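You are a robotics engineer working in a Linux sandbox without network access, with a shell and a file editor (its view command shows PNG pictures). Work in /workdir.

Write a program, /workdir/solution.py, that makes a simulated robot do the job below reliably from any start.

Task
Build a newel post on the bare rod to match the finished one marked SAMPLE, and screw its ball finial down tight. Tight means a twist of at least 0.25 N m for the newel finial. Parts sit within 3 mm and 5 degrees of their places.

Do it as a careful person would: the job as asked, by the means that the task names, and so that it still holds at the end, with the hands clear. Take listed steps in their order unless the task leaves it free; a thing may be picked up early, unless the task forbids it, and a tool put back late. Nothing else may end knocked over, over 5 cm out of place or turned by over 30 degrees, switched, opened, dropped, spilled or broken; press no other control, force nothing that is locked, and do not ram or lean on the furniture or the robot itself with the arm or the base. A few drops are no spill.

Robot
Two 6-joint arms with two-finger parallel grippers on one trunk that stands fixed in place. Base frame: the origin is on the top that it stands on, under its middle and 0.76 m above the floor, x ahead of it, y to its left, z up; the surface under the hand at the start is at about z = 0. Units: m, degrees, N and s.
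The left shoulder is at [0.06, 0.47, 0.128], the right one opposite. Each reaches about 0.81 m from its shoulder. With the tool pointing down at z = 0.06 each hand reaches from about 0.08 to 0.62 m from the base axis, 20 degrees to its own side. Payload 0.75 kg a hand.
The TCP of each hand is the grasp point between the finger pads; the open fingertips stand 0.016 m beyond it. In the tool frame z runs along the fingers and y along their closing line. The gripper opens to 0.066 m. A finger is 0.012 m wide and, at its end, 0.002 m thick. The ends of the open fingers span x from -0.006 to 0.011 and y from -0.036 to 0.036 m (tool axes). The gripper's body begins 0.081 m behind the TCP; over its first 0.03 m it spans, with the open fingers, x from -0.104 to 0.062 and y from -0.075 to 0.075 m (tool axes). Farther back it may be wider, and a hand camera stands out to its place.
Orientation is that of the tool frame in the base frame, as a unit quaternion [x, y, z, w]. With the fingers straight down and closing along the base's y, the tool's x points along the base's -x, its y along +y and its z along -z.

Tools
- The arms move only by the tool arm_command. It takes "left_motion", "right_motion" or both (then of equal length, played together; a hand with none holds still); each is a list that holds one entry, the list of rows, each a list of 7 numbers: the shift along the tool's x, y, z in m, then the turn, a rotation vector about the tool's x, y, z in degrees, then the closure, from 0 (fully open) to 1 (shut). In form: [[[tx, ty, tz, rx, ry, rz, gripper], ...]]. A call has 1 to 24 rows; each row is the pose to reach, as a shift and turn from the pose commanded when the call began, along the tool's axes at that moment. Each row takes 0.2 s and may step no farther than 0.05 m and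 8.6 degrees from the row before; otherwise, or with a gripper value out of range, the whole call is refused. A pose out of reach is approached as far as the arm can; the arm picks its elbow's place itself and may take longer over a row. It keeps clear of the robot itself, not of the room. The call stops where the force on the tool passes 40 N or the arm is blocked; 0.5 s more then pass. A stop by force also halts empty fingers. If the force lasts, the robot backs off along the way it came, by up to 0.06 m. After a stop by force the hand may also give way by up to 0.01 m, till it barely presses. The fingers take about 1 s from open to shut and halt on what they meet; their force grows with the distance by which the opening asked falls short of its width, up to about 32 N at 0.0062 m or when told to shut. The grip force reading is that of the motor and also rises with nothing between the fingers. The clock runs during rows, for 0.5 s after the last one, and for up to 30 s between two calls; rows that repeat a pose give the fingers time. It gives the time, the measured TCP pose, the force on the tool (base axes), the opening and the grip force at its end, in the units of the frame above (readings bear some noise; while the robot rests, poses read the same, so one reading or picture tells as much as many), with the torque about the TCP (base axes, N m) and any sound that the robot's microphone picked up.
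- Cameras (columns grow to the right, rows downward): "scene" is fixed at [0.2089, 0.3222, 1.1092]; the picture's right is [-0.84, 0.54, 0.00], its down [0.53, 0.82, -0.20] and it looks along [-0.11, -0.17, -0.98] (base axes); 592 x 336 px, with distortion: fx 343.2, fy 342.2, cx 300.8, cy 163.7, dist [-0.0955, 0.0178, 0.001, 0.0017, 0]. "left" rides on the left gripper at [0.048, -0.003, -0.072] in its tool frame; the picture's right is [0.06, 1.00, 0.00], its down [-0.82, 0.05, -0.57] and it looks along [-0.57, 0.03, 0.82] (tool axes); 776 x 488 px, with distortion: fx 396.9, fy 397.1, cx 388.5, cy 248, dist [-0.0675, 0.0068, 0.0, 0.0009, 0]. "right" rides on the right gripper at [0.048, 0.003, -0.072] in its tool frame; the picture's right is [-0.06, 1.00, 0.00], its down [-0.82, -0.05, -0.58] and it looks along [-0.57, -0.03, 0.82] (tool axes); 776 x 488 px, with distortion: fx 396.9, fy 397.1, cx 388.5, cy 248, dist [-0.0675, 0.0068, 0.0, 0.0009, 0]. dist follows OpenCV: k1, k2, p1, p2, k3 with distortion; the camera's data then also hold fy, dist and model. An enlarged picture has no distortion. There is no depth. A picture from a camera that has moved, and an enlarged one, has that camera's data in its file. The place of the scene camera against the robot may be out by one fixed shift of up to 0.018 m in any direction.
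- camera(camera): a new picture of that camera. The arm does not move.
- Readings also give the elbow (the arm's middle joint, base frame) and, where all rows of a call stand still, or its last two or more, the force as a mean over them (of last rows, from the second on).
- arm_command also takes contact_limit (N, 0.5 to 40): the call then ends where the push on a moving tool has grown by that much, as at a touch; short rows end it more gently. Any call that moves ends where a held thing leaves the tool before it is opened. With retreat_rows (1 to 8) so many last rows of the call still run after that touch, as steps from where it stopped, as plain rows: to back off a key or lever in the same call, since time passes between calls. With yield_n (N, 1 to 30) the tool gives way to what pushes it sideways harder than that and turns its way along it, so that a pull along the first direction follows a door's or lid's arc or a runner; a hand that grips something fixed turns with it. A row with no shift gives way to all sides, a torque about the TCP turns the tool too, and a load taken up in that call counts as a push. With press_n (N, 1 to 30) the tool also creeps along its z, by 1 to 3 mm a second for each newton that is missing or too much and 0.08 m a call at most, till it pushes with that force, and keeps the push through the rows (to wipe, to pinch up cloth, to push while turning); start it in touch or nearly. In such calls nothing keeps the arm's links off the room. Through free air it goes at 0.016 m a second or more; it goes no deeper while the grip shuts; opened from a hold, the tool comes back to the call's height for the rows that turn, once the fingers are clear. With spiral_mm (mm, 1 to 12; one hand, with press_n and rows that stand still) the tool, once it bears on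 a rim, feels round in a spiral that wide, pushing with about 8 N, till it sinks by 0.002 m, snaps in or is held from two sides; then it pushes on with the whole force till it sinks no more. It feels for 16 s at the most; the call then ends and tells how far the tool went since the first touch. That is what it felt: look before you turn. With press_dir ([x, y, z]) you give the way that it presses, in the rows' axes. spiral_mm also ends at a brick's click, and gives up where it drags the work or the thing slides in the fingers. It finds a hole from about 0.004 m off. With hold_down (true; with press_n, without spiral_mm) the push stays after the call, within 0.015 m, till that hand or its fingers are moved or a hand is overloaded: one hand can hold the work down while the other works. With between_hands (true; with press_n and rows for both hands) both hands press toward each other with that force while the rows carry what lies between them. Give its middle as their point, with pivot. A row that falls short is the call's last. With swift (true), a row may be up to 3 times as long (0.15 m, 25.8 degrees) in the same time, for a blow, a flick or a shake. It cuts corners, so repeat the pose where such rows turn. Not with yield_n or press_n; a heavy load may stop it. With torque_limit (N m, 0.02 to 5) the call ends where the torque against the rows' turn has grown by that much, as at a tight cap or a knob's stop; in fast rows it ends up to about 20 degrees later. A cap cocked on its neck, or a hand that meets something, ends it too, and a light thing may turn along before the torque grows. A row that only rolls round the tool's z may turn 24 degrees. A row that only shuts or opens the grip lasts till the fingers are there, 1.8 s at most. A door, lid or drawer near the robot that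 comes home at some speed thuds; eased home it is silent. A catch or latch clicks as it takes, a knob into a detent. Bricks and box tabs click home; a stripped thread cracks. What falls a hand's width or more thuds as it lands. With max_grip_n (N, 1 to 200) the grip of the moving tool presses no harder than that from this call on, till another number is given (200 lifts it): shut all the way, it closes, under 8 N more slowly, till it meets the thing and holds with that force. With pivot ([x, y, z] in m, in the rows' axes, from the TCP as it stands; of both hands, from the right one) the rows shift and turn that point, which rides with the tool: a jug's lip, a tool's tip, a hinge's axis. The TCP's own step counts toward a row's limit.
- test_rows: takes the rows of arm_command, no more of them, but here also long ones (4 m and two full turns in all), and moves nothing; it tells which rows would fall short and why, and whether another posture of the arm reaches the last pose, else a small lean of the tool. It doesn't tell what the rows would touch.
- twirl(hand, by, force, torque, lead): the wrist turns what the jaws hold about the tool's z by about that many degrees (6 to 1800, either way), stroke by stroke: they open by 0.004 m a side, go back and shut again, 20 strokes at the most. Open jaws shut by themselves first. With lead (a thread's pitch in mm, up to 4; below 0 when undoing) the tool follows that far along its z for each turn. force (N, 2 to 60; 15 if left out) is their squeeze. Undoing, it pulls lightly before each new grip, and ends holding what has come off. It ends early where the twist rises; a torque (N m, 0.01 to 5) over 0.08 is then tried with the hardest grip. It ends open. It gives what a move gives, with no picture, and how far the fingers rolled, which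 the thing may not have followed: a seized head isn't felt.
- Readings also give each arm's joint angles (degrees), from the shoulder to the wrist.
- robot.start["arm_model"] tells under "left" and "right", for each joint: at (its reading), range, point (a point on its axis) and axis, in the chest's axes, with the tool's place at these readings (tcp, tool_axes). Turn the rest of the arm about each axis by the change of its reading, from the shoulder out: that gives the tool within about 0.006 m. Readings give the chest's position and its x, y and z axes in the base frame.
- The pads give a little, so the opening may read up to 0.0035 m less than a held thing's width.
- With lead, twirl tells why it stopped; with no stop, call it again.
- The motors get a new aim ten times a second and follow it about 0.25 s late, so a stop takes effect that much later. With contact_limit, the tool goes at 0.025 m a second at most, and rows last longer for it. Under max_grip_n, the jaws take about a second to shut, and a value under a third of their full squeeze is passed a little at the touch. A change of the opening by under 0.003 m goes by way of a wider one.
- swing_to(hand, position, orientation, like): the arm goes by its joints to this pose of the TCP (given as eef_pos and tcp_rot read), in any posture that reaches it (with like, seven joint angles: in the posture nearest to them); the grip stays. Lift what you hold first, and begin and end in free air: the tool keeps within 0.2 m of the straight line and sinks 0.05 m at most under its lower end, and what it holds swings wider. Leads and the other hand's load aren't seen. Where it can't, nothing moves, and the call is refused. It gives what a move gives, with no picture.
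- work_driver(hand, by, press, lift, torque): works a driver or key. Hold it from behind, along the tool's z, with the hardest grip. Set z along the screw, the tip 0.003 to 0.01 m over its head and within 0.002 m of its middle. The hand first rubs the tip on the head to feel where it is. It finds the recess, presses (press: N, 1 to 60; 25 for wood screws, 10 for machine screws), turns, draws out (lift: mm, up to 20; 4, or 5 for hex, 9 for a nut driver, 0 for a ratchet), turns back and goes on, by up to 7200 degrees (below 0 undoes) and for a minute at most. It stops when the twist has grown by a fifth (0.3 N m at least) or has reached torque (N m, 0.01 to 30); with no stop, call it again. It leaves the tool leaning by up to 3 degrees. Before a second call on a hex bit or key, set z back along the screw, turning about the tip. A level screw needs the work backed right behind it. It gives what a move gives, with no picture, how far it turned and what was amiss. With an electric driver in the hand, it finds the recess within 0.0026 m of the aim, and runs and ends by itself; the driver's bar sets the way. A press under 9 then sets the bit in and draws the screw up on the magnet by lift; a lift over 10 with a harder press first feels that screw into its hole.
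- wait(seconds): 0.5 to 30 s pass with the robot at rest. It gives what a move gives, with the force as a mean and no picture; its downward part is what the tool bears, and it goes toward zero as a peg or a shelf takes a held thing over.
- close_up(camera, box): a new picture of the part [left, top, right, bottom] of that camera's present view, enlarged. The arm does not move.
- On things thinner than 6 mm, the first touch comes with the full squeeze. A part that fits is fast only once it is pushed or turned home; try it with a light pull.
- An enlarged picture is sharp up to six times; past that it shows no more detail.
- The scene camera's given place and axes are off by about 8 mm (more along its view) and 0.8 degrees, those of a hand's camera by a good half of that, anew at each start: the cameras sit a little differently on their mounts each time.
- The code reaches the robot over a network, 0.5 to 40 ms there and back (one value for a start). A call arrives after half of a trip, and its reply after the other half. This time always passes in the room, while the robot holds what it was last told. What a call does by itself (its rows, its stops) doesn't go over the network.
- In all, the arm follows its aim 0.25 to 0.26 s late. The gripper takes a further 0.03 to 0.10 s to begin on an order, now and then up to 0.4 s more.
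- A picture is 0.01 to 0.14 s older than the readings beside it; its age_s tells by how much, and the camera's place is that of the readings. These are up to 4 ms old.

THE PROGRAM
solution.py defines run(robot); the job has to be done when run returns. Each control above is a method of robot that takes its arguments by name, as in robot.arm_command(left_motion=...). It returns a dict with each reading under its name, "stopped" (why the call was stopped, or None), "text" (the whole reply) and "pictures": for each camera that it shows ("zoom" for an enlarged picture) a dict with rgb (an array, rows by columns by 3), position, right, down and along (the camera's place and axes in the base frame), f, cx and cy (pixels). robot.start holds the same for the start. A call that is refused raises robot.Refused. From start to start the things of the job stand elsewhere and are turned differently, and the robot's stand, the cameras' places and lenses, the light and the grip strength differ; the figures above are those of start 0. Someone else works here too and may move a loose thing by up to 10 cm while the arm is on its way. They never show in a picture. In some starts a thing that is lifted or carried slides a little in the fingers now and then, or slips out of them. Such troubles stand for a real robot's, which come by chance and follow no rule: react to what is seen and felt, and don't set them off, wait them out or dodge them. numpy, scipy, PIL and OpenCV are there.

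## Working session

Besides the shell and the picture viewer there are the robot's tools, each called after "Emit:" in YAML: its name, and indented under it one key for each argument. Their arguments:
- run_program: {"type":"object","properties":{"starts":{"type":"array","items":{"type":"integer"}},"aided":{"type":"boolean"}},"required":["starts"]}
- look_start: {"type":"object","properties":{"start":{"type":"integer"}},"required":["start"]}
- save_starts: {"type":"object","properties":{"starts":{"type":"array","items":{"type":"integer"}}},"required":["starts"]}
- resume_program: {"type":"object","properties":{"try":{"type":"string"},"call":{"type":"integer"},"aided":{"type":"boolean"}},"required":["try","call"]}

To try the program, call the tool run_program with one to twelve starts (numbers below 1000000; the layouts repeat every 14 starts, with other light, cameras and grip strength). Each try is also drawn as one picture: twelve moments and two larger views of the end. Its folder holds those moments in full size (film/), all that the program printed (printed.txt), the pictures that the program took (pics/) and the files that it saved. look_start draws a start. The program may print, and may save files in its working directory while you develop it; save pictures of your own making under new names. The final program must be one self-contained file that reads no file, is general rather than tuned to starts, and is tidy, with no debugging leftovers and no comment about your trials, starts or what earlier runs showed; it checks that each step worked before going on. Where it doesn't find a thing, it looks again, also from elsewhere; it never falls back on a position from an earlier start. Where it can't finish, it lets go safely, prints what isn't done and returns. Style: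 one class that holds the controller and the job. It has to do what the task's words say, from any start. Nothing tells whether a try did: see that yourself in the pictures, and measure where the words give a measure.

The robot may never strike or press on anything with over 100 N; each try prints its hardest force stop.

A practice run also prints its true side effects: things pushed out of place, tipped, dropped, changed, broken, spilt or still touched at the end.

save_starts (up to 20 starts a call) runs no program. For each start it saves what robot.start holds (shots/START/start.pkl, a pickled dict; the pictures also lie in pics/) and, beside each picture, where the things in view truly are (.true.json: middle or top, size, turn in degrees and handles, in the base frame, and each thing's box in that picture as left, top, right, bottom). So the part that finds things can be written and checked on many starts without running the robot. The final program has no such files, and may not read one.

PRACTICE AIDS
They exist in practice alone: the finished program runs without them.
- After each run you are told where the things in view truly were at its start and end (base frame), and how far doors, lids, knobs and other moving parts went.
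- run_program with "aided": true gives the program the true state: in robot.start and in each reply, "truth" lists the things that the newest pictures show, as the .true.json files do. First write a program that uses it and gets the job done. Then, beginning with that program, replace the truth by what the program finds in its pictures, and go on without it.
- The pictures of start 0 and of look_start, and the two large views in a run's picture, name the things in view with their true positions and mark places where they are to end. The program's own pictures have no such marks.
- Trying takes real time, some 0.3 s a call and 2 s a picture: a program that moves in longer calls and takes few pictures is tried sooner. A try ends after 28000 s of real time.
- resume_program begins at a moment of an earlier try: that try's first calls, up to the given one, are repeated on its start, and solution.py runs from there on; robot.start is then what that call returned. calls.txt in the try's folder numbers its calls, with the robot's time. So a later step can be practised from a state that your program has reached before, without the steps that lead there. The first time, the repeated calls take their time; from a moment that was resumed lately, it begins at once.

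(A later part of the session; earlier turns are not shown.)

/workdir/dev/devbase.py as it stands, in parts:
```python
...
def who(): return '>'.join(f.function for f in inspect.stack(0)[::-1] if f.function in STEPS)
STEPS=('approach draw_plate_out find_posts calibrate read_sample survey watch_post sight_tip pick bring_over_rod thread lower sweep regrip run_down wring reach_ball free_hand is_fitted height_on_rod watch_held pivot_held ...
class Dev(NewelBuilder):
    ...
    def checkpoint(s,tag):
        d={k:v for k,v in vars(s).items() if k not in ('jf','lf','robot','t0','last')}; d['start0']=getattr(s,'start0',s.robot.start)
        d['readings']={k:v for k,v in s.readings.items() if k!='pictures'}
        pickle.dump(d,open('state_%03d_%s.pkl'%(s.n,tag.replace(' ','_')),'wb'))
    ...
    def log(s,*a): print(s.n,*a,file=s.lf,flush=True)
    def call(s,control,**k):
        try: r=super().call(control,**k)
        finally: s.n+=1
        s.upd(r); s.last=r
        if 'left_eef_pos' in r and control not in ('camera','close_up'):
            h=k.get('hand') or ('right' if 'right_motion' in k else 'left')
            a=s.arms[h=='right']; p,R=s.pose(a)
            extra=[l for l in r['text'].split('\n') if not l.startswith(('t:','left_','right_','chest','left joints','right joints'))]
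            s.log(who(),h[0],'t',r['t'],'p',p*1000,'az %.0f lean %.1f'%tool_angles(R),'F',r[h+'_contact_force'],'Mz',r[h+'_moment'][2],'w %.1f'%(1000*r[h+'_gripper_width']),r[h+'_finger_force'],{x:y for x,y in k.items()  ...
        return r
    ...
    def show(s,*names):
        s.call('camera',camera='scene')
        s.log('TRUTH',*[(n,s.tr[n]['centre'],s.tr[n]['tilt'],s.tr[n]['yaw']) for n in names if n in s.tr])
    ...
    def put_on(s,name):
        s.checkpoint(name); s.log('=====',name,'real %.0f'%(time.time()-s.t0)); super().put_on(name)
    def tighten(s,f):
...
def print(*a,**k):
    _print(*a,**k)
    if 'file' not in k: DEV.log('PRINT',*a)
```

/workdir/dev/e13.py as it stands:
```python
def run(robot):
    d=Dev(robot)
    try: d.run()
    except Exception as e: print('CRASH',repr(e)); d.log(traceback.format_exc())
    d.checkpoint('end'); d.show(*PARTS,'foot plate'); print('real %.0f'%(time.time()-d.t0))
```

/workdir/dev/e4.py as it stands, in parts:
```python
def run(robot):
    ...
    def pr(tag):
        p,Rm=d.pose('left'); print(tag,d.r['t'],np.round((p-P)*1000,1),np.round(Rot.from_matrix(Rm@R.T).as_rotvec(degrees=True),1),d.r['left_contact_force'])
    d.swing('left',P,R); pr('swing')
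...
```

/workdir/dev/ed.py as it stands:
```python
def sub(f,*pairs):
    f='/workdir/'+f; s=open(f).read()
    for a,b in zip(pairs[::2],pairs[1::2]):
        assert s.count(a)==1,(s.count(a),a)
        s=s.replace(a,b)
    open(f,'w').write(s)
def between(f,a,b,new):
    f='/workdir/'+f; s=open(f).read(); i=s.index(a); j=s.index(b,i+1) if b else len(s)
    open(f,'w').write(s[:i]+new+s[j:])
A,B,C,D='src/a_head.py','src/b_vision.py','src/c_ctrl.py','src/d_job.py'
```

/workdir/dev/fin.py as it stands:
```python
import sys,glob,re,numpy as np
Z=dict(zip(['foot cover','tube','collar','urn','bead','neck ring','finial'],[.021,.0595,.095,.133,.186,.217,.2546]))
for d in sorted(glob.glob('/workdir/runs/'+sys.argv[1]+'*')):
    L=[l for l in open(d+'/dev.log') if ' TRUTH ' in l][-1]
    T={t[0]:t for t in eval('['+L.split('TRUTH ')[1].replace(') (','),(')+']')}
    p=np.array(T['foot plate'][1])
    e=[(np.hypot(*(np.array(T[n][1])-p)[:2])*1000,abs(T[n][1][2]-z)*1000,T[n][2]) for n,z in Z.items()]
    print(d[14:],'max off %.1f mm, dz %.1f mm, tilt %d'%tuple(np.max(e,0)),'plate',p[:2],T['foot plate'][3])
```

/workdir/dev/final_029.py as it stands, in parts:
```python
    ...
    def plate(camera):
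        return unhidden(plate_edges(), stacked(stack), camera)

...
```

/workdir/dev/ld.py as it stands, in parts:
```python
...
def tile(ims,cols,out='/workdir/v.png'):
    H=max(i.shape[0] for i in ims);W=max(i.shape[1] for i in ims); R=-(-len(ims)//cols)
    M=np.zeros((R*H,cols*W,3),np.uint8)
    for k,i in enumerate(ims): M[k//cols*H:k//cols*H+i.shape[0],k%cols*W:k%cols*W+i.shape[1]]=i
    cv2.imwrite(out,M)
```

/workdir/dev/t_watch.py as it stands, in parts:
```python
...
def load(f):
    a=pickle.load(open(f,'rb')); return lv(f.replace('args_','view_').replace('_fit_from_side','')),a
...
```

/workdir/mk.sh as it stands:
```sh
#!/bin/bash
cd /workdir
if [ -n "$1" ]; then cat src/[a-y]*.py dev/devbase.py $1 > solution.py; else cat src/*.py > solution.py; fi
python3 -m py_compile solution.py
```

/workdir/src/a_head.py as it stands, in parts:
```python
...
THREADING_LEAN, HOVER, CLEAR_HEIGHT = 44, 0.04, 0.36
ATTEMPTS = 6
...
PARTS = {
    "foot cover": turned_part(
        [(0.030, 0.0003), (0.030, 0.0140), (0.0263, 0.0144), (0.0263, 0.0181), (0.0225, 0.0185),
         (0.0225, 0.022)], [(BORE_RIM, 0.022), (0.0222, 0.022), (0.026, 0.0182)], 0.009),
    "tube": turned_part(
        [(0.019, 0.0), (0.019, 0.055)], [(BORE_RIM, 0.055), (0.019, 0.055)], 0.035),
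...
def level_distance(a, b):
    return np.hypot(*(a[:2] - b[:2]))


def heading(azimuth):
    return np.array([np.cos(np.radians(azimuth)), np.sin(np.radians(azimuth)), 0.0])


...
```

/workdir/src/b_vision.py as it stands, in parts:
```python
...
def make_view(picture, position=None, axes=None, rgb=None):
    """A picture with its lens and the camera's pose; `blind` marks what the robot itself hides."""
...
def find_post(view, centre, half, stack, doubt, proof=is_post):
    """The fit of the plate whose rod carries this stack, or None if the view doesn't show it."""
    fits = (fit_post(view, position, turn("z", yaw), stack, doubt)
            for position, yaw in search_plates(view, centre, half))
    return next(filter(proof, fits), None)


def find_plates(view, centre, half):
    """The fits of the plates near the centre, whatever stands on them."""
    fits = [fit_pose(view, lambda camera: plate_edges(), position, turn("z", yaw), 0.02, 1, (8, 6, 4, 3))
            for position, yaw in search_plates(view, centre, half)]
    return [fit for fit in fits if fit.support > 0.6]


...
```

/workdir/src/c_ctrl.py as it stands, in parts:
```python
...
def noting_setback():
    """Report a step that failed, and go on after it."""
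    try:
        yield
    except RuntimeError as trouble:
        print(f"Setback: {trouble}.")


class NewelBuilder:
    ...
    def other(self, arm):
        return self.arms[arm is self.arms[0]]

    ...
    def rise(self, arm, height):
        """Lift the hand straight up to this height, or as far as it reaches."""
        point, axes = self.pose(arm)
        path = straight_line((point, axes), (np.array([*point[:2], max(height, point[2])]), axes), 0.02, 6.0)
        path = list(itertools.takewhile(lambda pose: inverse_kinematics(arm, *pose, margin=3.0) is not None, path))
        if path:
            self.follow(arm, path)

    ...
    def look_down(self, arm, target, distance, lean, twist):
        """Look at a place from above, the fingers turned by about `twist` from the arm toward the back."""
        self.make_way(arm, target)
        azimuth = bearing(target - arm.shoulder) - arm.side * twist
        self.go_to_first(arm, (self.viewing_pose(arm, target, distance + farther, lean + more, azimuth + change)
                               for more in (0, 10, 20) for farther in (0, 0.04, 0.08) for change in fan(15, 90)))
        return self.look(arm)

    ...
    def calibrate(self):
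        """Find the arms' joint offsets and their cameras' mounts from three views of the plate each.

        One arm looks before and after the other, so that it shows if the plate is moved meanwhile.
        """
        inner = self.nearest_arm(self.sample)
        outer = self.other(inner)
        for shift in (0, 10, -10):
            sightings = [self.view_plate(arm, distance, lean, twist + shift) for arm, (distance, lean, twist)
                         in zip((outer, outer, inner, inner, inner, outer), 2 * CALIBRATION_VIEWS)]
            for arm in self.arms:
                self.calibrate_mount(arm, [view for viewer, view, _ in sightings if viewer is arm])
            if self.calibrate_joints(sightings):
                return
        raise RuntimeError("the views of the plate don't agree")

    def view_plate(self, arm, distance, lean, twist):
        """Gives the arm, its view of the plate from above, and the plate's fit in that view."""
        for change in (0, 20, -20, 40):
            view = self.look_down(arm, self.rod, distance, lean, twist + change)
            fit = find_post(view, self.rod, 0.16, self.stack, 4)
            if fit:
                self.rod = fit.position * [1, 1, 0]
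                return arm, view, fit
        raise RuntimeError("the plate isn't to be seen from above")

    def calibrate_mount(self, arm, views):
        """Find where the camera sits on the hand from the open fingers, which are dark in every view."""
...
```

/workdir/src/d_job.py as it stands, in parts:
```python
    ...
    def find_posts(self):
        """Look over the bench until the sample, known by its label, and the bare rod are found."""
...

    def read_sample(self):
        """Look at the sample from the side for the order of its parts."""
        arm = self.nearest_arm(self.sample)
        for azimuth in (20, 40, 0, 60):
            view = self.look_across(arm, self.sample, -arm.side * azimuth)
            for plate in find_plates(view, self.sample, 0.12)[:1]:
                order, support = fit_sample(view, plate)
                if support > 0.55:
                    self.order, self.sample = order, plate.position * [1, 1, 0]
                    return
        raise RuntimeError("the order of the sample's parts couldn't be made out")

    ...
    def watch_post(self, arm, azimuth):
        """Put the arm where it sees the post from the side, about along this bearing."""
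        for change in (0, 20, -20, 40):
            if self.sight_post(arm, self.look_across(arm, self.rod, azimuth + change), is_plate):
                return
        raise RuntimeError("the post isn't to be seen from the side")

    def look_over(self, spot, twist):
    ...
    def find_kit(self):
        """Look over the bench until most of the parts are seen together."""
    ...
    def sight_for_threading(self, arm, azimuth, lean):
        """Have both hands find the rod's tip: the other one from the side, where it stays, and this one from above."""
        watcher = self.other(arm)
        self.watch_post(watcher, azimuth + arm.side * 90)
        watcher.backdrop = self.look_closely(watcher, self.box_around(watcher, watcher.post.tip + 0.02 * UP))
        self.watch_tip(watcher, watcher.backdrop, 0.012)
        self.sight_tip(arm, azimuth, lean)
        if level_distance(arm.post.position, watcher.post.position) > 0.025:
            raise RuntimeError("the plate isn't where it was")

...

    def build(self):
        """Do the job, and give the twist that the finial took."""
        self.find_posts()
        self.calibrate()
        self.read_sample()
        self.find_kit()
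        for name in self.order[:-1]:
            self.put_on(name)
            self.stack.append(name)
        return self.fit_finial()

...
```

Emit:
run_program:
  starts: [301,302,303,304,305,306,307,308,309,310,311,312]

```text
start 301: the program ran to its end; ended at 672 s after 440 calls; force stops 0; side effects: none; picture: runs/033_start301/film.png
truly, at the start (base frame, m): newel foot plate middle [0.156, -0.025, 0.118], turned -99.0 degrees; newel foot cover middle [0.098, 0.123, 0.026], turned -89.0 degrees; newel tube middle [0.164, 0.285, 0.043], turned -89.0 degrees; newel collar middle [0.034, 0.282, 0.023], turned -89.0 degrees; newel urn middle [0.166, 0.2, 0.045], turned -89.0 degrees; newel bead middle [0.084, 0.218, 0.038], turned -89.0 degrees; newel neck ring middle [0.022, 0.161, 0.023], turned -89.0 degrees; newel finial middle [0.179, 0.115, 0.045], turned -89.0 degrees; gear wheel middle [0.512, -0.521, 0.04], turned -90.0 degrees; cement flake middle [0.394, -0.38, 0.002], turned 29.0 degrees; cement flake middle [0.458, -0.39, 0.002], turned 71.0 degrees; cement flake middle [0.448, -0.354, 0.002], turned 48.0 degrees; cement flake middle [0.482, -0.376, 0.002], turned -57.0 degrees; cement flake middle [0.487, -0.335, 0.002], turned 35.0 degrees; wire end middle [0.461, -0.314, 0.001], turned -47.0 degrees; cement flake middle [0.426, -0.3, 0.002], turned 13.0 degrees
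truly, at the end (base frame, m): 
truly, parts that move: pliers handle turns from 0 (shut) to 32 (open) degrees: 0 at the start, 0 to 0 on the way, 0 at the end
The post is built, and its finial is screwed down with 0.45 N m.

start 302: the program ran to its end; ended at 797 s after 529 calls; force stops 0; side effects: none; picture: runs/033_start302/film.png
truly, at the start (base frame, m): newel foot plate middle [0.133, -0.03, 0.118], turned -94.0 degrees; newel foot cover middle [0.077, 0.119, 0.026], turned -89.0 degrees; newel tube middle [0.144, 0.28, 0.043], turned -89.0 degrees; newel collar middle [0.014, 0.277, 0.023], turned -89.0 degrees; newel urn middle [0.146, 0.195, 0.045], turned -89.0 degrees; newel bead middle [0.063, 0.213, 0.038], turned -89.0 degrees; newel neck ring middle [0.001, 0.157, 0.023], turned -89.0 degrees; newel finial middle [0.157, 0.11, 0.045], turned -89.0 degrees; gear wheel middle [0.512, -0.521, 0.04], turned -90.0 degrees; cement flake middle [0.394, -0.38, 0.002], turned 29.0 degrees; cement flake middle [0.458, -0.39, 0.002], turned 71.0 degrees; cement flake middle [0.448, -0.354, 0.002], turned 48.0 degrees; cement flake middle [0.482, -0.376, 0.002], turned -57.0 degrees; cement flake middle [0.487, -0.335, 0.002], turned 35.0 degrees; wire end middle [0.461, -0.314, 0.001], turned -47.0 degrees; cement flake middle [0.426, -0.3, 0.002], turned 13.0 degrees
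truly, at the end (base frame, m): 
Setback: the tube slipped out of the fingers.
Setback: the tube slipped out of the fingers.
Setback: the urn slipped out of the fingers.
The post is built, and its finial is screwed down with 0.46 N m.

start 303: the program ran to its end; ended at 712 s after 475 calls; force stops 0; side effects: none; picture: runs/033_start303/film.png
truly, at the start (base frame, m): newel foot plate middle [0.158, -0.03, 0.118], turned -100.0 degrees; newel foot cover middle [0.1, 0.122, 0.026], turned -90.0 degrees; newel tube middle [0.169, 0.283, 0.043], turned -90.0 degrees; newel collar middle [0.039, 0.282, 0.023], turned -90.0 degrees; newel urn middle [0.17, 0.198, 0.045], turned -90.0 degrees; newel bead middle [0.088, 0.217, 0.038], turned -90.0 degrees; newel neck ring middle [0.025, 0.162, 0.023], turned -90.0 degrees; newel finial middle [0.18, 0.113, 0.045], turned -90.0 degrees; gear wheel middle [0.512, -0.521, 0.04], turned -90.0 degrees; cement flake middle [0.394, -0.38, 0.002], turned 29.0 degrees; cement flake middle [0.458, -0.39, 0.002], turned 71.0 degrees; cement flake middle [0.448, -0.354, 0.002], turned 48.0 degrees; cement flake middle [0.482, -0.376, 0.002], turned -57.0 degrees; wire end middle [0.461, -0.314, 0.001], turned -47.0 degrees; cement flake middle [0.426, -0.3, 0.002], turned 13.0 degrees; rusty plate middle [0.296, -0.332, 0.002], turned -90.0 degrees
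truly, at the end (base frame, m): 
truly, parts that move: pliers handle turns from 0 (shut) to 32 (open) degrees: 0 at the start, 0 to 0 on the way, 0 at the end
Setback: the urn isn't where it was.
The post is built, and its finial is screwed down with 0.51 N m.

start 304: the program ran to its end; ended at 699 s after 466 calls; force stops 0; side effects: none; picture: runs/033_start304/film.png
truly, at the start (base frame, m): 
truly, at the end (base frame, m): 
The post is built, and its finial is screwed down with 0.52 N m.

start 305: the program ran to its end; ended at 714 s after 474 calls; force stops 0; side effects: none; picture: runs/033_start305/film.png
truly, at the start (base frame, m): newel foot plate middle [0.143, -0.031, 0.118], turned -89.0 degrees; newel foot cover middle [0.094, 0.112, 0.026], turned -90.0 degrees; newel tube middle [0.165, 0.271, 0.043], turned -90.0 degrees; newel collar middle [0.035, 0.272, 0.023], turned -90.0 degrees; newel urn middle [0.165, 0.186, 0.045], turned -90.0 degrees; newel bead middle [0.083, 0.207, 0.038], turned -90.0 degrees; newel neck ring middle [0.019, 0.152, 0.023], turned -90.0 degrees; newel finial middle [0.174, 0.101, 0.045], turned -90.0 degrees; gear wheel middle [0.512, -0.521, 0.04], turned -90.0 degrees; cement flake middle [0.394, -0.38, 0.002], turned 29.0 degrees; cement flake middle [0.458, -0.39, 0.002], turned 71.0 degrees; cement flake middle [0.448, -0.354, 0.002], turned 48.0 degrees; cement flake middle [0.482, -0.376, 0.002], turned -57.0 degrees; cement flake middle [0.487, -0.335, 0.002], turned 35.0 degrees; wire end middle [0.461, -0.314, 0.001], turned -47.0 degrees; cement flake middle [0.426, -0.3, 0.002], turned 13.0 degrees
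truly, at the end (base frame, m): 
The post is built, and its finial is screwed down with 0.45 N m.

start 306: the program ran to its end; ended at 694 s after 464 calls; force stops 0; side effects: none; picture: runs/033_start306/film.png
truly, at the start (base frame, m): newel foot plate middle [0.136, -0.019, 0.118], turned -93.0 degrees; newel foot cover middle [0.087, 0.124, 0.026], turned -88.0 degrees; newel tube middle [0.152, 0.286, 0.043], turned -88.0 degrees; newel collar middle [0.022, 0.282, 0.023], turned -88.0 degrees; newel urn middle [0.155, 0.201, 0.045], turned -88.0 degrees; newel bead middle [0.072, 0.219, 0.038], turned -88.0 degrees; newel neck ring middle [0.011, 0.162, 0.023], turned -88.0 degrees; newel finial middle [0.167, 0.116, 0.045], turned -88.0 degrees; gear wheel middle [0.512, -0.521, 0.04], turned -90.0 degrees; cement flake middle [0.394, -0.38, 0.002], turned 29.0 degrees; cement flake middle [0.458, -0.39, 0.002], turned 71.0 degrees; cement flake middle [0.448, -0.354, 0.002], turned 48.0 degrees; cement flake middle [0.482, -0.376, 0.002], turned -57.0 degrees; wire end middle [0.461, -0.314, 0.001], turned -47.0 degrees; cement flake middle [0.426, -0.3, 0.002], turned 13.0 degrees; rusty plate middle [0.296, -0.332, 0.002], turned -90.0 degrees
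truly, at the end (base frame, m): 
truly, parts that move: pliers handle turns from 0 (shut) to 32 (open) degrees: 0 at the start, 0 to 0 on the way, 0 at the end
The post is built, and its finial is screwed down with 0.38 N m.

start 307: the program ran to its end; ended at 684 s after 463 calls; force stops 0; side effects: none; picture: runs/033_start307/film.png
truly, at the start (base frame, m): newel foot plate middle [0.147, -0.018, 0.118], turned -86.0 degrees; newel foot cover middle [0.078, 0.131, 0.026], turned -89.0 degrees; newel tube middle [0.145, 0.292, 0.043], turned -89.0 degrees; newel collar middle [0.015, 0.29, 0.023], turned -89.0 degrees; newel urn middle [0.147, 0.207, 0.045], turned -89.0 degrees; newel bead middle [0.065, 0.225, 0.038], turned -89.0 degrees; newel neck ring middle [0.003, 0.169, 0.023], turned -89.0 degrees; newel finial middle [0.159, 0.122, 0.045], turned -89.0 degrees; gear wheel middle [0.512, -0.521, 0.04], turned -90.0 degrees; cement flake middle [0.394, -0.38, 0.002], turned 29.0 degrees; cement flake middle [0.458, -0.39, 0.002], turned 71.0 degrees; cement flake middle [0.448, -0.354, 0.002], turned 48.0 degrees; cement flake middle [0.482, -0.376, 0.002], turned -57.0 degrees; wire end middle [0.461, -0.314, 0.001], turned -47.0 degrees; cement flake middle [0.426, -0.3, 0.002], turned 13.0 degrees; rusty plate middle [0.296, -0.332, 0.002], turned -90.0 degrees
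truly, at the end (base frame, m): 
The post is built, and its finial is screwed down with 0.45 N m.

start 308: the program ran to its end; ended at 688 s after 456 calls; force stops 0; side effects: none; picture: runs/033_start308/film.png
truly, at the start (base frame, m): newel foot plate middle [0.146, -0.022, 0.118], turned -89.0 degrees; newel foot cover middle [0.087, 0.12, 0.026], turned -90.0 degrees; newel tube middle [0.156, 0.28, 0.043], turned -90.0 degrees; newel collar middle [0.026, 0.279, 0.023], turned -90.0 degrees; newel urn middle [0.157, 0.195, 0.045], turned -90.0 degrees; newel bead middle [0.074, 0.214, 0.038], turned -90.0 degrees; newel neck ring middle [0.012, 0.159, 0.023], turned -90.0 degrees; newel finial middle [0.167, 0.11, 0.045], turned -90.0 degrees; gear wheel middle [0.512, -0.521, 0.04], turned -90.0 degrees; cement flake middle [0.394, -0.38, 0.002], turned 29.0 degrees; cement flake middle [0.458, -0.39, 0.002], turned 71.0 degrees; cement flake middle [0.448, -0.354, 0.002], turned 48.0 degrees; cement flake middle [0.482, -0.376, 0.002], turned -57.0 degrees; cement flake middle [0.487, -0.335, 0.002], turned 35.0 degrees; wire end middle [0.461, -0.314, 0.001], turned -47.0 degrees; cement flake middle [0.426, -0.3, 0.002], turned 13.0 degrees
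truly, at the end (base frame, m): newel foot plate middle [0.147, -0.023, 0.118], turned -90.0 degrees; newel foot cover middle [0.148, -0.024, 0.021], turned -53.0 degrees; newel tube middle [0.148, -0.024, 0.059], turned -105.0 degrees; newel collar middle [0.147, -0.024, 0.095], turned 109.0 degrees; newel urn middle [0.147, -0.023, 0.133], turned -123.0 degrees; newel bead middle [0.148, -0.024, 0.186], turned -82.0 degrees; newel neck ring middle [0.148, -0.024, 0.217], turned -98.0 degrees; newel finial middle [0.147, -0.023, 0.255], turned -145.0 degrees; ball finial middle [0.317, 0.55, 0.034], turned 151.0 degrees; ball finial middle [0.229, 0.521, 0.031], turned 37.0 degrees; gear wheel middle [0.512, -0.521, 0.04], turned -90.0 degrees; gate clamp middle [0.374, 0.335, 0.026], turned -6.0 degrees; clamp nut middle [0.34, 0.317, 0.03], turned -6.0 degrees; cement flake middle [0.394, -0.38, 0.002], turned 29.0 degrees; finished sample post middle [0.13, -0.33, 0.143], turned -86.0 degrees; cement flake middle [0.458, -0.39, 0.002], turned 71.0 degrees
The post is built, and its finial is screwed down with 0.55 N m.

start 309: the program ran to its end; ended at 48 s after 19 calls; force stops 0; side effects: none; picture: runs/033_start309/film.png
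truly, at the start (base frame, m): newel foot plate middle [0.139, -0.016, 0.118], turned -84.0 degrees; newel foot cover middle [0.09, 0.125, 0.026], turned -90.0 degrees; newel tube middle [0.16, 0.285, 0.043], turned -90.0 degrees; newel collar middle [0.03, 0.285, 0.023], turned -90.0 degrees; newel urn middle [0.16, 0.2, 0.045], turned -90.0 degrees; newel bead middle [0.078, 0.22, 0.038], turned -90.0 degrees; newel neck ring middle [0.015, 0.165, 0.023], turned -90.0 degrees; newel finial middle [0.17, 0.115, 0.045], turned -90.0 degrees; gear wheel middle [0.512, -0.521, 0.04], turned -90.0 degrees; cement flake middle [0.394, -0.38, 0.002], turned 29.0 degrees; cement flake middle [0.458, -0.39, 0.002], turned 71.0 degrees; cement flake middle [0.448, -0.354, 0.002], turned 48.0 degrees; cement flake middle [0.487, -0.335, 0.002], turned 35.0 degrees; wire end middle [0.461, -0.314, 0.001], turned -47.0 degrees; cement flake middle [0.426, -0.3, 0.002], turned 13.0 degrees; rusty plate middle [0.296, -0.332, 0.002], turned -90.0 degrees
truly, at the end (base frame, m): newel foot plate middle [0.065, -0.079, 0.118], turned -86.0 degrees; newel foot cover middle [0.09, 0.125, 0.026], turned -90.0 degrees; newel tube middle [0.16, 0.285, 0.043], turned -90.0 degrees; newel collar middle [0.03, 0.285, 0.023], turned -90.0 degrees; newel urn middle [0.16, 0.2, 0.045], turned -90.0 degrees; newel bead middle [0.078, 0.22, 0.038], turned -90.0 degrees; newel neck ring middle [0.015, 0.165, 0.023], turned -90.0 degrees; newel finial middle [0.17, 0.115, 0.045], turned -90.0 degrees; ball finial middle [0.229, 0.521, 0.031], turned 37.0 degrees; gear wheel middle [0.512, -0.521, 0.04], turned -90.0 degrees; gate clamp middle [0.374, 0.335, 0.026], turned -6.0 degrees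; clamp nut middle [0.34, 0.317, 0.03], turned -6.0 degrees; cement flake middle [0.394, -0.38, 0.002], turned 29.0 degrees; cement flake middle [0.458, -0.39, 0.002], turned 71.0 degrees; stone chip middle [0.304, 0.342, 0.004], turned -27.0 degrees; cement flake middle [0.448, -0.354, 0.002], turned 48.0 degrees
Giving up: the plate isn't to be seen from above. Not done: foot cover, tube, collar, urn, bead, neck ring, finial.

start 310: the program ran to its end; ended at 698 s after 464 calls; force stops 0; side effects: none; picture: runs/033_start310/film.png
truly, at the start (base frame, m): newel foot plate middle [0.133, -0.022, 0.118], turned -90.0 degrees; newel foot cover middle [0.081, 0.135, 0.026], turned -88.0 degrees; newel tube middle [0.147, 0.296, 0.043], turned -88.0 degrees; newel collar middle [0.017, 0.293, 0.023], turned -88.0 degrees; newel urn middle [0.149, 0.211, 0.045], turned -88.0 degrees; newel bead middle [0.067, 0.229, 0.038], turned -88.0 degrees; newel neck ring middle [0.005, 0.173, 0.023], turned -88.0 degrees; newel finial middle [0.161, 0.127, 0.045], turned -88.0 degrees; gear wheel middle [0.512, -0.521, 0.04], turned -90.0 degrees; cement flake middle [0.394, -0.38, 0.002], turned 29.0 degrees; cement flake middle [0.458, -0.39, 0.002], turned 71.0 degrees; clamp nut middle [0.34, 0.317, 0.03], turned -6.0 degrees; gate clamp middle [0.374, 0.335, 0.026], turned -6.0 degrees; cement flake middle [0.448, -0.354, 0.002], turned 48.0 degrees; cement flake middle [0.482, -0.376, 0.002], turned -57.0 degrees; stone chip middle [0.304, 0.342, 0.004], turned -27.0 degrees
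truly, at the end (base frame, m): 
truly, parts that move: pliers handle turns from 0 (shut) to 32 (open) degrees: 0 at the start, 0 to 0 on the way, 0 at the end
The post is built, and its finial is screwed down with 0.46 N m.

start 311: the program ran to its end; ended at 724 s after 471 calls; force stops 0; side effects: none; picture: runs/033_start311/film.png
truly, at the start (base frame, m): 
truly, at the end (base frame, m): 
truly, parts that move: pliers handle turns from 0 (shut) to 32 (open) degrees: 0 at the start, 0 to 0 on the way, 0 at the end
Setback: the urn slipped out of the fingers.
The post is built, and its finial is screwed down with 0.45 N m.

start 312: the program ran to its end; ended at 732 s after 474 calls; force stops 0; side effects: none; picture: runs/033_start312/film.png
truly, at the start (base frame, m): newel foot plate middle [0.132, -0.032, 0.118], turned -88.0 degrees; newel foot cover middle [0.095, 0.136, 0.026], turned -83.0 degrees; newel tube middle [0.143, 0.303, 0.043], turned -83.0 degrees; newel collar middle [0.014, 0.286, 0.023], turned -83.0 degrees; newel urn middle [0.154, 0.219, 0.045], turned -83.0 degrees; newel bead middle [0.07, 0.228, 0.038], turned -83.0 degrees; newel neck ring middle [0.015, 0.166, 0.023], turned -83.0 degrees; newel finial middle [0.175, 0.136, 0.045], turned -83.0 degrees; gear wheel middle [0.512, -0.521, 0.04], turned -90.0 degrees; cement flake middle [0.394, -0.38, 0.002], turned 29.0 degrees; cement flake middle [0.458, -0.39, 0.002], turned 71.0 degrees; cement flake middle [0.448, -0.354, 0.002], turned 48.0 degrees; cement flake middle [0.482, -0.376, 0.002], turned -57.0 degrees; cement flake middle [0.487, -0.335, 0.002], turned 35.0 degrees; wire end middle [0.461, -0.314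, 0.001], turned -47.0 degrees; cement flake middle [0.426, -0.3, 0.002], turned 13.0 degrees
truly, at the end (base frame, m): 
The post is built, and its finial is screwed down with 0.40 N m.
```

```bash
cd /workdir && cat runs/033_start309/calls.txt | cut -c1-100; ls runs/033_start309/pics | grep -v json | tr '\n' ' '; python3 - <<'EOF'
import glob,cv2,numpy as np
fs=[f for f in sorted(glob.glob('/workdir/runs/033_start309/pics/*.png'))]
print(len(fs))
EOF
cat dev/ld.py
```

```text
1 1.4 s arm_command
2 3.6 s arm_command
3 8.6 s arm_command
4 8.6 s camera
5 15.8 s arm_command
6 15.8 s camera
7 22.5 s arm_command
8 24.4 s arm_command
9 24.5 s camera
10 28.6 s arm_command
11 28.6 s camera
12 32.0 s arm_command
13 32.0 s camera
14 35.9 s arm_command
15 36.0 s camera
16 40.2 s arm_command
17 40.2 s camera
18 46.8 s arm_command
19 48.0 s arm_command
000_left.png 000_right.png 000_scene.png 005_left.png 008_right.png 012_left.png 015_left.png 017_left.png 020_left.png 022_left.png 10
import sys,glob,pickle
exec(open('/workdir/src/a_head.py').read()+open('/workdir/src/b_vision.py').read())
np.set_printoptions(precision=1,suppress=True,linewidth=170)
def lv(f):
    d=pickle.load(open(f,'rb')); v=SimpleNamespace(**d)
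    v.rgb=cv2.imdecode(d['png'],1).astype(np.float32)/0.6
    sm=cv2.GaussianBlur(v.rgb,(0,0),0.9); v.gradient=[cv2.Sobel(sm,-1,*o,ksize=3)/8 for o in ((1,0),(0,1))]
    v.fields={}; v.heeded=1
    return v
def bgr(v,S=1): return cv2.resize(np.clip(v.rgb[:,:,::-1]*.9,0,255).astype(np.uint8),None,fx=S,fy=S,interpolation=cv2.INTER_CUBIC)
def draw(im,view,edges,fit=None,S=1):
    u=project(view,edges[:,:3])
    for i,a in enumerate(u):
        c=(0,255,0) if fit is None or len(fit.confirmed)!=len(u) or fit.confirmed[i] else ((0,0,255) if fit.visible[i] else (255,0,0))
        cv2.circle(im,(int((a[0]+.5)*S),int((a[1]+.5)*S)),1,c,-1)
def tile(ims,cols,out='/workdir/v.png'):
    H=max(i.shape[0] for i in ims);W=max(i.shape[1] for i in ims); R=-(-len(ims)//cols)
    M=np.zeros((R*H,cols*W,3),np.uint8)
    for k,i in enumerate(ims): M[k//cols*H:k//cols*H+i.shape[0],k%cols*W:k%cols*W+i.shape[1]]=i
    cv2.imwrite(out,M)
```

```bash
cd /workdir && python3 - <<'EOF'
exec(open('dev/ld.py').read())
ims=[cv2.resize(cv2.imread('runs/033_start309/pics/%s.png'%n),None,fx=.7,fy=.7,interpolation=cv2.INTER_AREA) for n in '005_left 008_right 012_left 015_left 017_left 020_left 022_left'.split()]
tile(ims,3)
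EOF
cat runs/033_start309/pics/015_left.json | cut -c1-600
```

```text
{"position": [0.2001, -0.0057, 0.3736], "right": [-0.5156, 0.8559, 0.0403], "down": [0.8409, 0.5145, -0.1675], "along": [-0.1641, -0.0525, -0.9851], "f": 396.9, "cx": 388.5, "cy": 248.0, "fy": 397.1, "dist": [-0.0675, 0.0068, 0.0, 0.0009, 0], "model": "radial", "age_s": 0.039}
```

View /workdir/v.png

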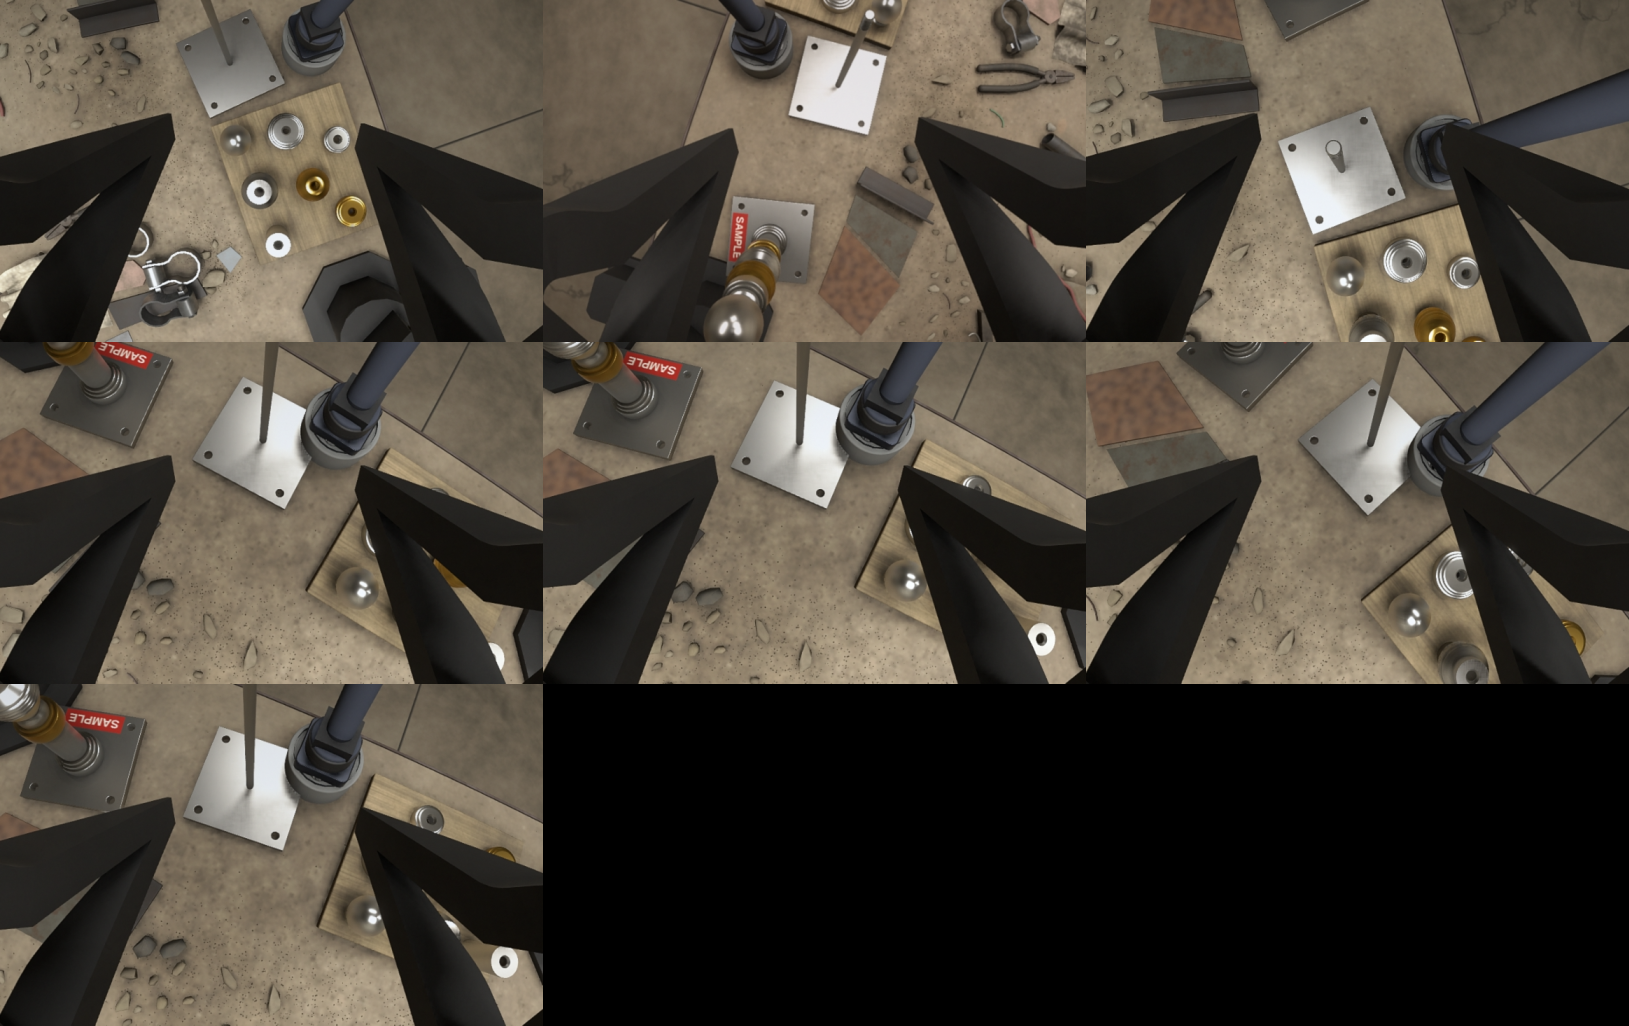

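```bash
cd /workdir && cat > /tmp/e.py <<'EOF'
exec(open('/workdir/dev/ed.py').read())
sub(C,'''                return arm, view, fit
        raise RuntimeError("the plate isn't to be seen from above")
''','''                return arm, view, fit
            self.find_rod(arm, 35 + change)
        raise RuntimeError("the plate isn't to be seen from above")
''')
sub(D,'''        for arm in self.arms:
            self.rise(arm, CLEAR_HEIGHT)
        for (x, y), arm in''','''        for arm in self.arms:
            self.rise(arm, CLEAR_HEIGHT)
        self.rod = self.sample = None
        for (x, y), arm in''',
'''    def read_sample(self):
''','''    def find_rod(self, arm, twist):
        """Look from high above for the rod's plate, in case it has been moved."""
        plates = find_plates(self.look_down(arm, self.rod, 0.48, 35, twist), self.rod, 0.15)
        places = [plate.position * [1, 1, 0] for plate in plates if level_distance(plate.position, self.sample) > 0.12]
        if places:
            self.rod = places[0]

    def read_sample(self):
''','''azimuth + change), is_plate):
                return
''','''azimuth + change), is_plate):
                return
            self.find_rod(arm, 35 + change)
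''','''        self.find_posts()
        self.calibrate()
        self.read_sample()
        self.find_kit()
        for name in self.order[:-1]:
''','''        self.prepare()
        for name in self.order[:-1]:
''','''    def build(self):
''','''    def prepare(self):
        """Get to know the bench and the arms' errors, starting over whenever something goes amiss."""
        for _ in range(ATTEMPTS):
            with noting_setback():
                self.find_posts()
                self.calibrate()
                self.read_sample()
                self.find_kit()
                return
        raise RuntimeError("the things for the job weren't all found")

    def build(self):
''')
EOF
python3 /tmp/e.py && python3 - <<'EOF'
exec(open('/workdir/dev/ld.py').read())
import json
from PIL import Image
for n in '015 017 020 022'.split():
    p=json.load(open('/workdir/runs/033_start309/pics/%s_left.json'%n)); p['rgb']=np.array(Image.open('/workdir/runs/033_start309/pics/%s_left.png'%n).convert('RGB'))
    v=make_view(p); c=np.array([.139,-.016,0])
    print(n,[(f.position*1000,round(f.support,2)) for f in find_plates(v,c,.15)],[(f.position*1000,'%.2f %.2f %.2f'%(f.support,f.plate_support,f.rod_support)) for f in [find_post(v,c,.16,[],4,lambda f:True)]])
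EOF
```

```text
015 [(array([ 57.8, -89.5,  11.5]), np.float64(0.78))] [(array([ 57.4, -89.8,  10.2]), '0.84 0.78 0.40')]
017 [(array([ 57.5, -89.3,  11.6]), np.float64(0.79))] [(array([ 57.1, -89.6,  10.1]), '0.85 0.78 0.41')]
020 [(array([ 60.9, -89.6,  10.1]), np.float64(0.8))] [(array([ 60.6, -89.9,   8.7]), '0.85 0.82 0.42')]
022 [(array([ 56.6, -88.2,  10.7]), np.float64(0.78))] [(array([ 56.3, -88.4,   9.4]), '0.84 0.79 0.42')]
```

```bash
cd /workdir && cat > /tmp/e.py <<'EOF'
exec(open('/workdir/dev/ed.py').read())
sub(D,'''        watcher = self.other(arm)
        self.watch_post(watcher, azimuth + arm.side * 90)
''','''        watcher, planned = self.other(arm), self.rod
        self.watch_post(watcher, azimuth + arm.side * 90)
''','''        if level_distance(arm.post.position, watcher.post.position) > 0.025:
''','''        if cdist(*2 * [[planned[:2], arm.post.position[:2], watcher.post.position[:2]]]).max() > 0.025:
''')
sub(D,'''        if cdist(*2 * [[planned[:2], arm.post.position[:2], watcher.post.position[:2]]]).max() > 0.025:
''','''        if max(level_distance(watcher.post.position, place) for place in (planned, arm.post.position)) > 0.025:
''')
EOF
python3 /tmp/e.py && cat > dev/e14.py <<'EOF'
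# stale beliefs: as if the plate / sample had been moved by ~10 cm at several moments
class Stale(Dev):
    def fool(s,tag):
        if tag in s.done: return
        s.done.add(tag); d=heading(s.rng.uniform(-70,70))*.095
        if tag=='sample': s.sample=s.sample+d
        else:
            s.rod=s.rod+d
            for a in s.arms:
                if a.post: a.post.position=a.post.position+d; a.post.tip=a.post.tip+d
        print('FOOL',tag,d*1000)
    def view_plate(s,arm,*a):
        if a[0]==.38: s.fool('cal')
        return super().view_plate(arm,*a)
    def read_sample(s): s.fool('sample'); super().read_sample()
    def take_to_rod(s,name,f):
        if name in ('tube','bead'): s.fool(name)
        return super().take_to_rod(name,f)
    def sight_tip(s,*a):
        if len(s.stack)==2: s.fool('tip')
        return super().sight_tip(*a)
    def tighten(s,f): s.fool('tighten'); return super().tighten(f)
def run(robot):
    d=Stale(robot); d.done=set(); d.rng=np.random.default_rng(int(1e4*abs(robot.start['left_eef_pos'][0]+robot.start['left_contact_force'][0])))
    try: d.run()
    except Exception as e: print('CRASH',repr(e)); d.log(traceback.format_exc())
    d.checkpoint('end'); d.show(*PARTS,'foot plate'); print('real %.0f'%(time.time()-d.t0))
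EOF
sed -i "s/^STEPS=('approach/STEPS=('find_rod approach/" dev/devbase.py; ./mk.sh dev/e14.py
```

```text
(no output)
```

Emit:
run_program:
  starts: [309,218,219,220]
  aided: true

```text
start 309: the program ran to its end; ended at 825 s after 520 calls; force stops 0; side effects: none; picture: runs/034_start309/film.png
truly, at the start (base frame, m): newel foot plate middle [0.139, -0.016, 0.118], turned -84.0 degrees; newel foot cover middle [0.09, 0.125, 0.026], turned -90.0 degrees; newel tube middle [0.16, 0.285, 0.043], turned -90.0 degrees; newel collar middle [0.03, 0.285, 0.023], turned -90.0 degrees; newel urn middle [0.16, 0.2, 0.045], turned -90.0 degrees; newel bead middle [0.078, 0.22, 0.038], turned -90.0 degrees; newel neck ring middle [0.015, 0.165, 0.023], turned -90.0 degrees; newel finial middle [0.17, 0.115, 0.045], turned -90.0 degrees; gear wheel middle [0.512, -0.521, 0.04], turned -90.0 degrees; cement flake middle [0.394, -0.38, 0.002], turned 29.0 degrees; cement flake middle [0.458, -0.39, 0.002], turned 71.0 degrees; cement flake middle [0.448, -0.354, 0.002], turned 48.0 degrees; cement flake middle [0.487, -0.335, 0.002], turned 35.0 degrees; wire end middle [0.461, -0.314, 0.001], turned -47.0 degrees; cement flake middle [0.426, -0.3, 0.002], turned 13.0 degrees; rusty plate middle [0.296, -0.332, 0.002], turned -90.0 degrees
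truly, at the end (base frame, m): newel foot plate middle [0.139, -0.017, 0.118], turned -85.0 degrees; newel foot cover middle [0.14, -0.017, 0.021], turned 145.0 degrees; newel tube middle [0.14, -0.017, 0.059], turned -102.0 degrees; newel collar middle [0.14, -0.017, 0.095], turned 110.0 degrees; newel urn middle [0.14, -0.017, 0.133], turned -121.0 degrees; newel bead middle [0.139, -0.017, 0.186], turned -85.0 degrees; newel neck ring middle [0.139, -0.017, 0.217], turned -96.0 degrees; newel finial middle [0.139, -0.017, 0.255], turned -135.0 degrees; ball finial middle [0.229, 0.521, 0.031], turned 37.0 degrees; gate clamp middle [0.374, 0.335, 0.026], turned -6.0 degrees; gear wheel middle [0.512, -0.521, 0.04], turned -90.0 degrees; clamp nut middle [0.34, 0.317, 0.03], turned -6.0 degrees; cement flake middle [0.394, -0.38, 0.002], turned 29.0 degrees; cement flake middle [0.458, -0.39, 0.002], turned 71.0 degrees; stone chip middle [0.304, 0.342, 0.004], turned -27.0 degrees; cement flake middle [0.448, -0.354, 0.002], turned 48.0 degrees
FOOL cal [ 59.  -74.5   0. ]
FOOL sample [ 58.2 -75.1   0. ]
FOOL tube [92.9 19.8  0. ]
Setback: the plate isn't where it was.
FOOL tip [39.6 86.3  0. ]
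Setback: the rod's tip isn't to be seen from above.
Setback: the plate isn't where it was.
FOOL bead [80.2 51.   0. ]
Setback: the plate isn't where it was.
FOOL tighten [94.8  6.5  0. ]
The post is built, and its finial is screwed down with 0.42 N m.
real 1402

start 218: the program ran to its end; ended at 901 s after 575 calls; force stops 0; side effects: none; picture: runs/034_start218/film.png
truly, at the start (base frame, m): 
truly, at the end (base frame, m): 
FOOL cal [ 63.9 -70.3   0. ]
FOOL sample [35.1 88.3  0. ]
FOOL tube [ 77.2 -55.4   0. ]
Setback: the plate isn't where it was.
FOOL tip [ 39.7 -86.3   0. ]
Setback: the rod's tip isn't to be seen from above.
Setback: the plate isn't where it was.
Setback: the collar isn't where it was.
FOOL bead [ 35.2 -88.2   0. ]
Setback: the plate isn't where it was.
Setback: the bead slipped out of the fingers.
FOOL tighten [95.   0.5  0. ]
The post is built, and its finial is screwed down with 0.40 N m.
real 1496

start 219: the program ran to its end; ended at 828 s after 518 calls; force stops 0; side effects: none; picture: runs/034_start219/film.png
truly, at the start (base frame, m): newel foot plate middle [0.158, -0.03, 0.118], turned -100.0 degrees; newel foot cover middle [0.1, 0.122, 0.026], turned -90.0 degrees; newel tube middle [0.169, 0.283, 0.043], turned -90.0 degrees; newel collar middle [0.039, 0.282, 0.023], turned -90.0 degrees; newel urn middle [0.17, 0.198, 0.045], turned -90.0 degrees; newel bead middle [0.088, 0.217, 0.038], turned -90.0 degrees; newel neck ring middle [0.025, 0.162, 0.023], turned -90.0 degrees; newel finial middle [0.18, 0.113, 0.045], turned -90.0 degrees; gear wheel middle [0.512, -0.521, 0.04], turned -90.0 degrees; cement flake middle [0.394, -0.38, 0.002], turned 29.0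 degrees; cement flake middle [0.458, -0.39, 0.002], turned 71.0 degrees; cement flake middle [0.448, -0.354, 0.002], turned 48.0 degrees; cement flake middle [0.482, -0.376, 0.002], turned -57.0 degrees; wire end middle [0.461, -0.314, 0.001], turned -47.0 degrees; cement flake middle [0.426, -0.3, 0.002], turned 13.0 degrees; rusty plate middle [0.296, -0.332, 0.002], turned -90.0 degrees
truly, at the end (base frame, m): 
truly, parts that move: pliers handle turns from 0 (shut) to 32 (open) degrees: 0 at the start, 0 to 0 on the way, 0 at the end
FOOL cal [ 85.  -42.4   0. ]
FOOL sample [ 64.  -70.2   0. ]
FOOL tube [37.6 87.2  0. ]
Setback: the plate isn't where it was.
FOOL tip [ 50.7 -80.3   0. ]
Setback: the rod's tip isn't to be seen from above.
Setback: the plate isn't where it was.
FOOL bead [95.  -0.5  0. ]
Setback: the plate isn't where it was.
FOOL tighten [73.7 59.9  0. ]
The post is built, and its finial is screwed down with 0.46 N m.
real 1397

start 220: the program ran to its end; ended at 827 s after 523 calls; force stops 0; side effects: none; picture: runs/034_start220/film.png
truly, at the start (base frame, m): 
truly, at the end (base frame, m): 
FOOL cal [82.8 46.6  0. ]
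FOOL sample [ 54.3 -77.9   0. ]
FOOL tube [43.5 84.4  0. ]
Setback: the plate isn't where it was.
FOOL tip [76.7 56.   0. ]
Setback: the rod's tip isn't to be seen from above.
Setback: the plate isn't where it was.
FOOL bead [75.6 57.6  0. ]
Setback: the plate isn't where it was.
FOOL tighten [ 37.2 -87.4   0. ]
The post is built, and its finial is screwed down with 0.47 N m.
real 1391
```

```bash
cd /workdir && python3 dev/fin.py 034; ./mk.sh dev/e13.py; df -h /workdir | tail -1
```

```text
034_start218 max off 0.0 mm, dz 0.5 mm, tilt 180 plate [ 0.133 -0.03 ] -94.0
034_start219 max off 1.4 mm, dz 0.5 mm, tilt 0 plate [ 0.158 -0.03 ] -100.0
034_start220 max off 1.0 mm, dz 0.5 mm, tilt 0 plate [ 0.145 -0.025] -98.0
034_start309 max off 1.0 mm, dz 0.5 mm, tilt 0 plate [ 0.139 -0.017] -85.0
/dev/vda        252G   27G   55G  33% /
```

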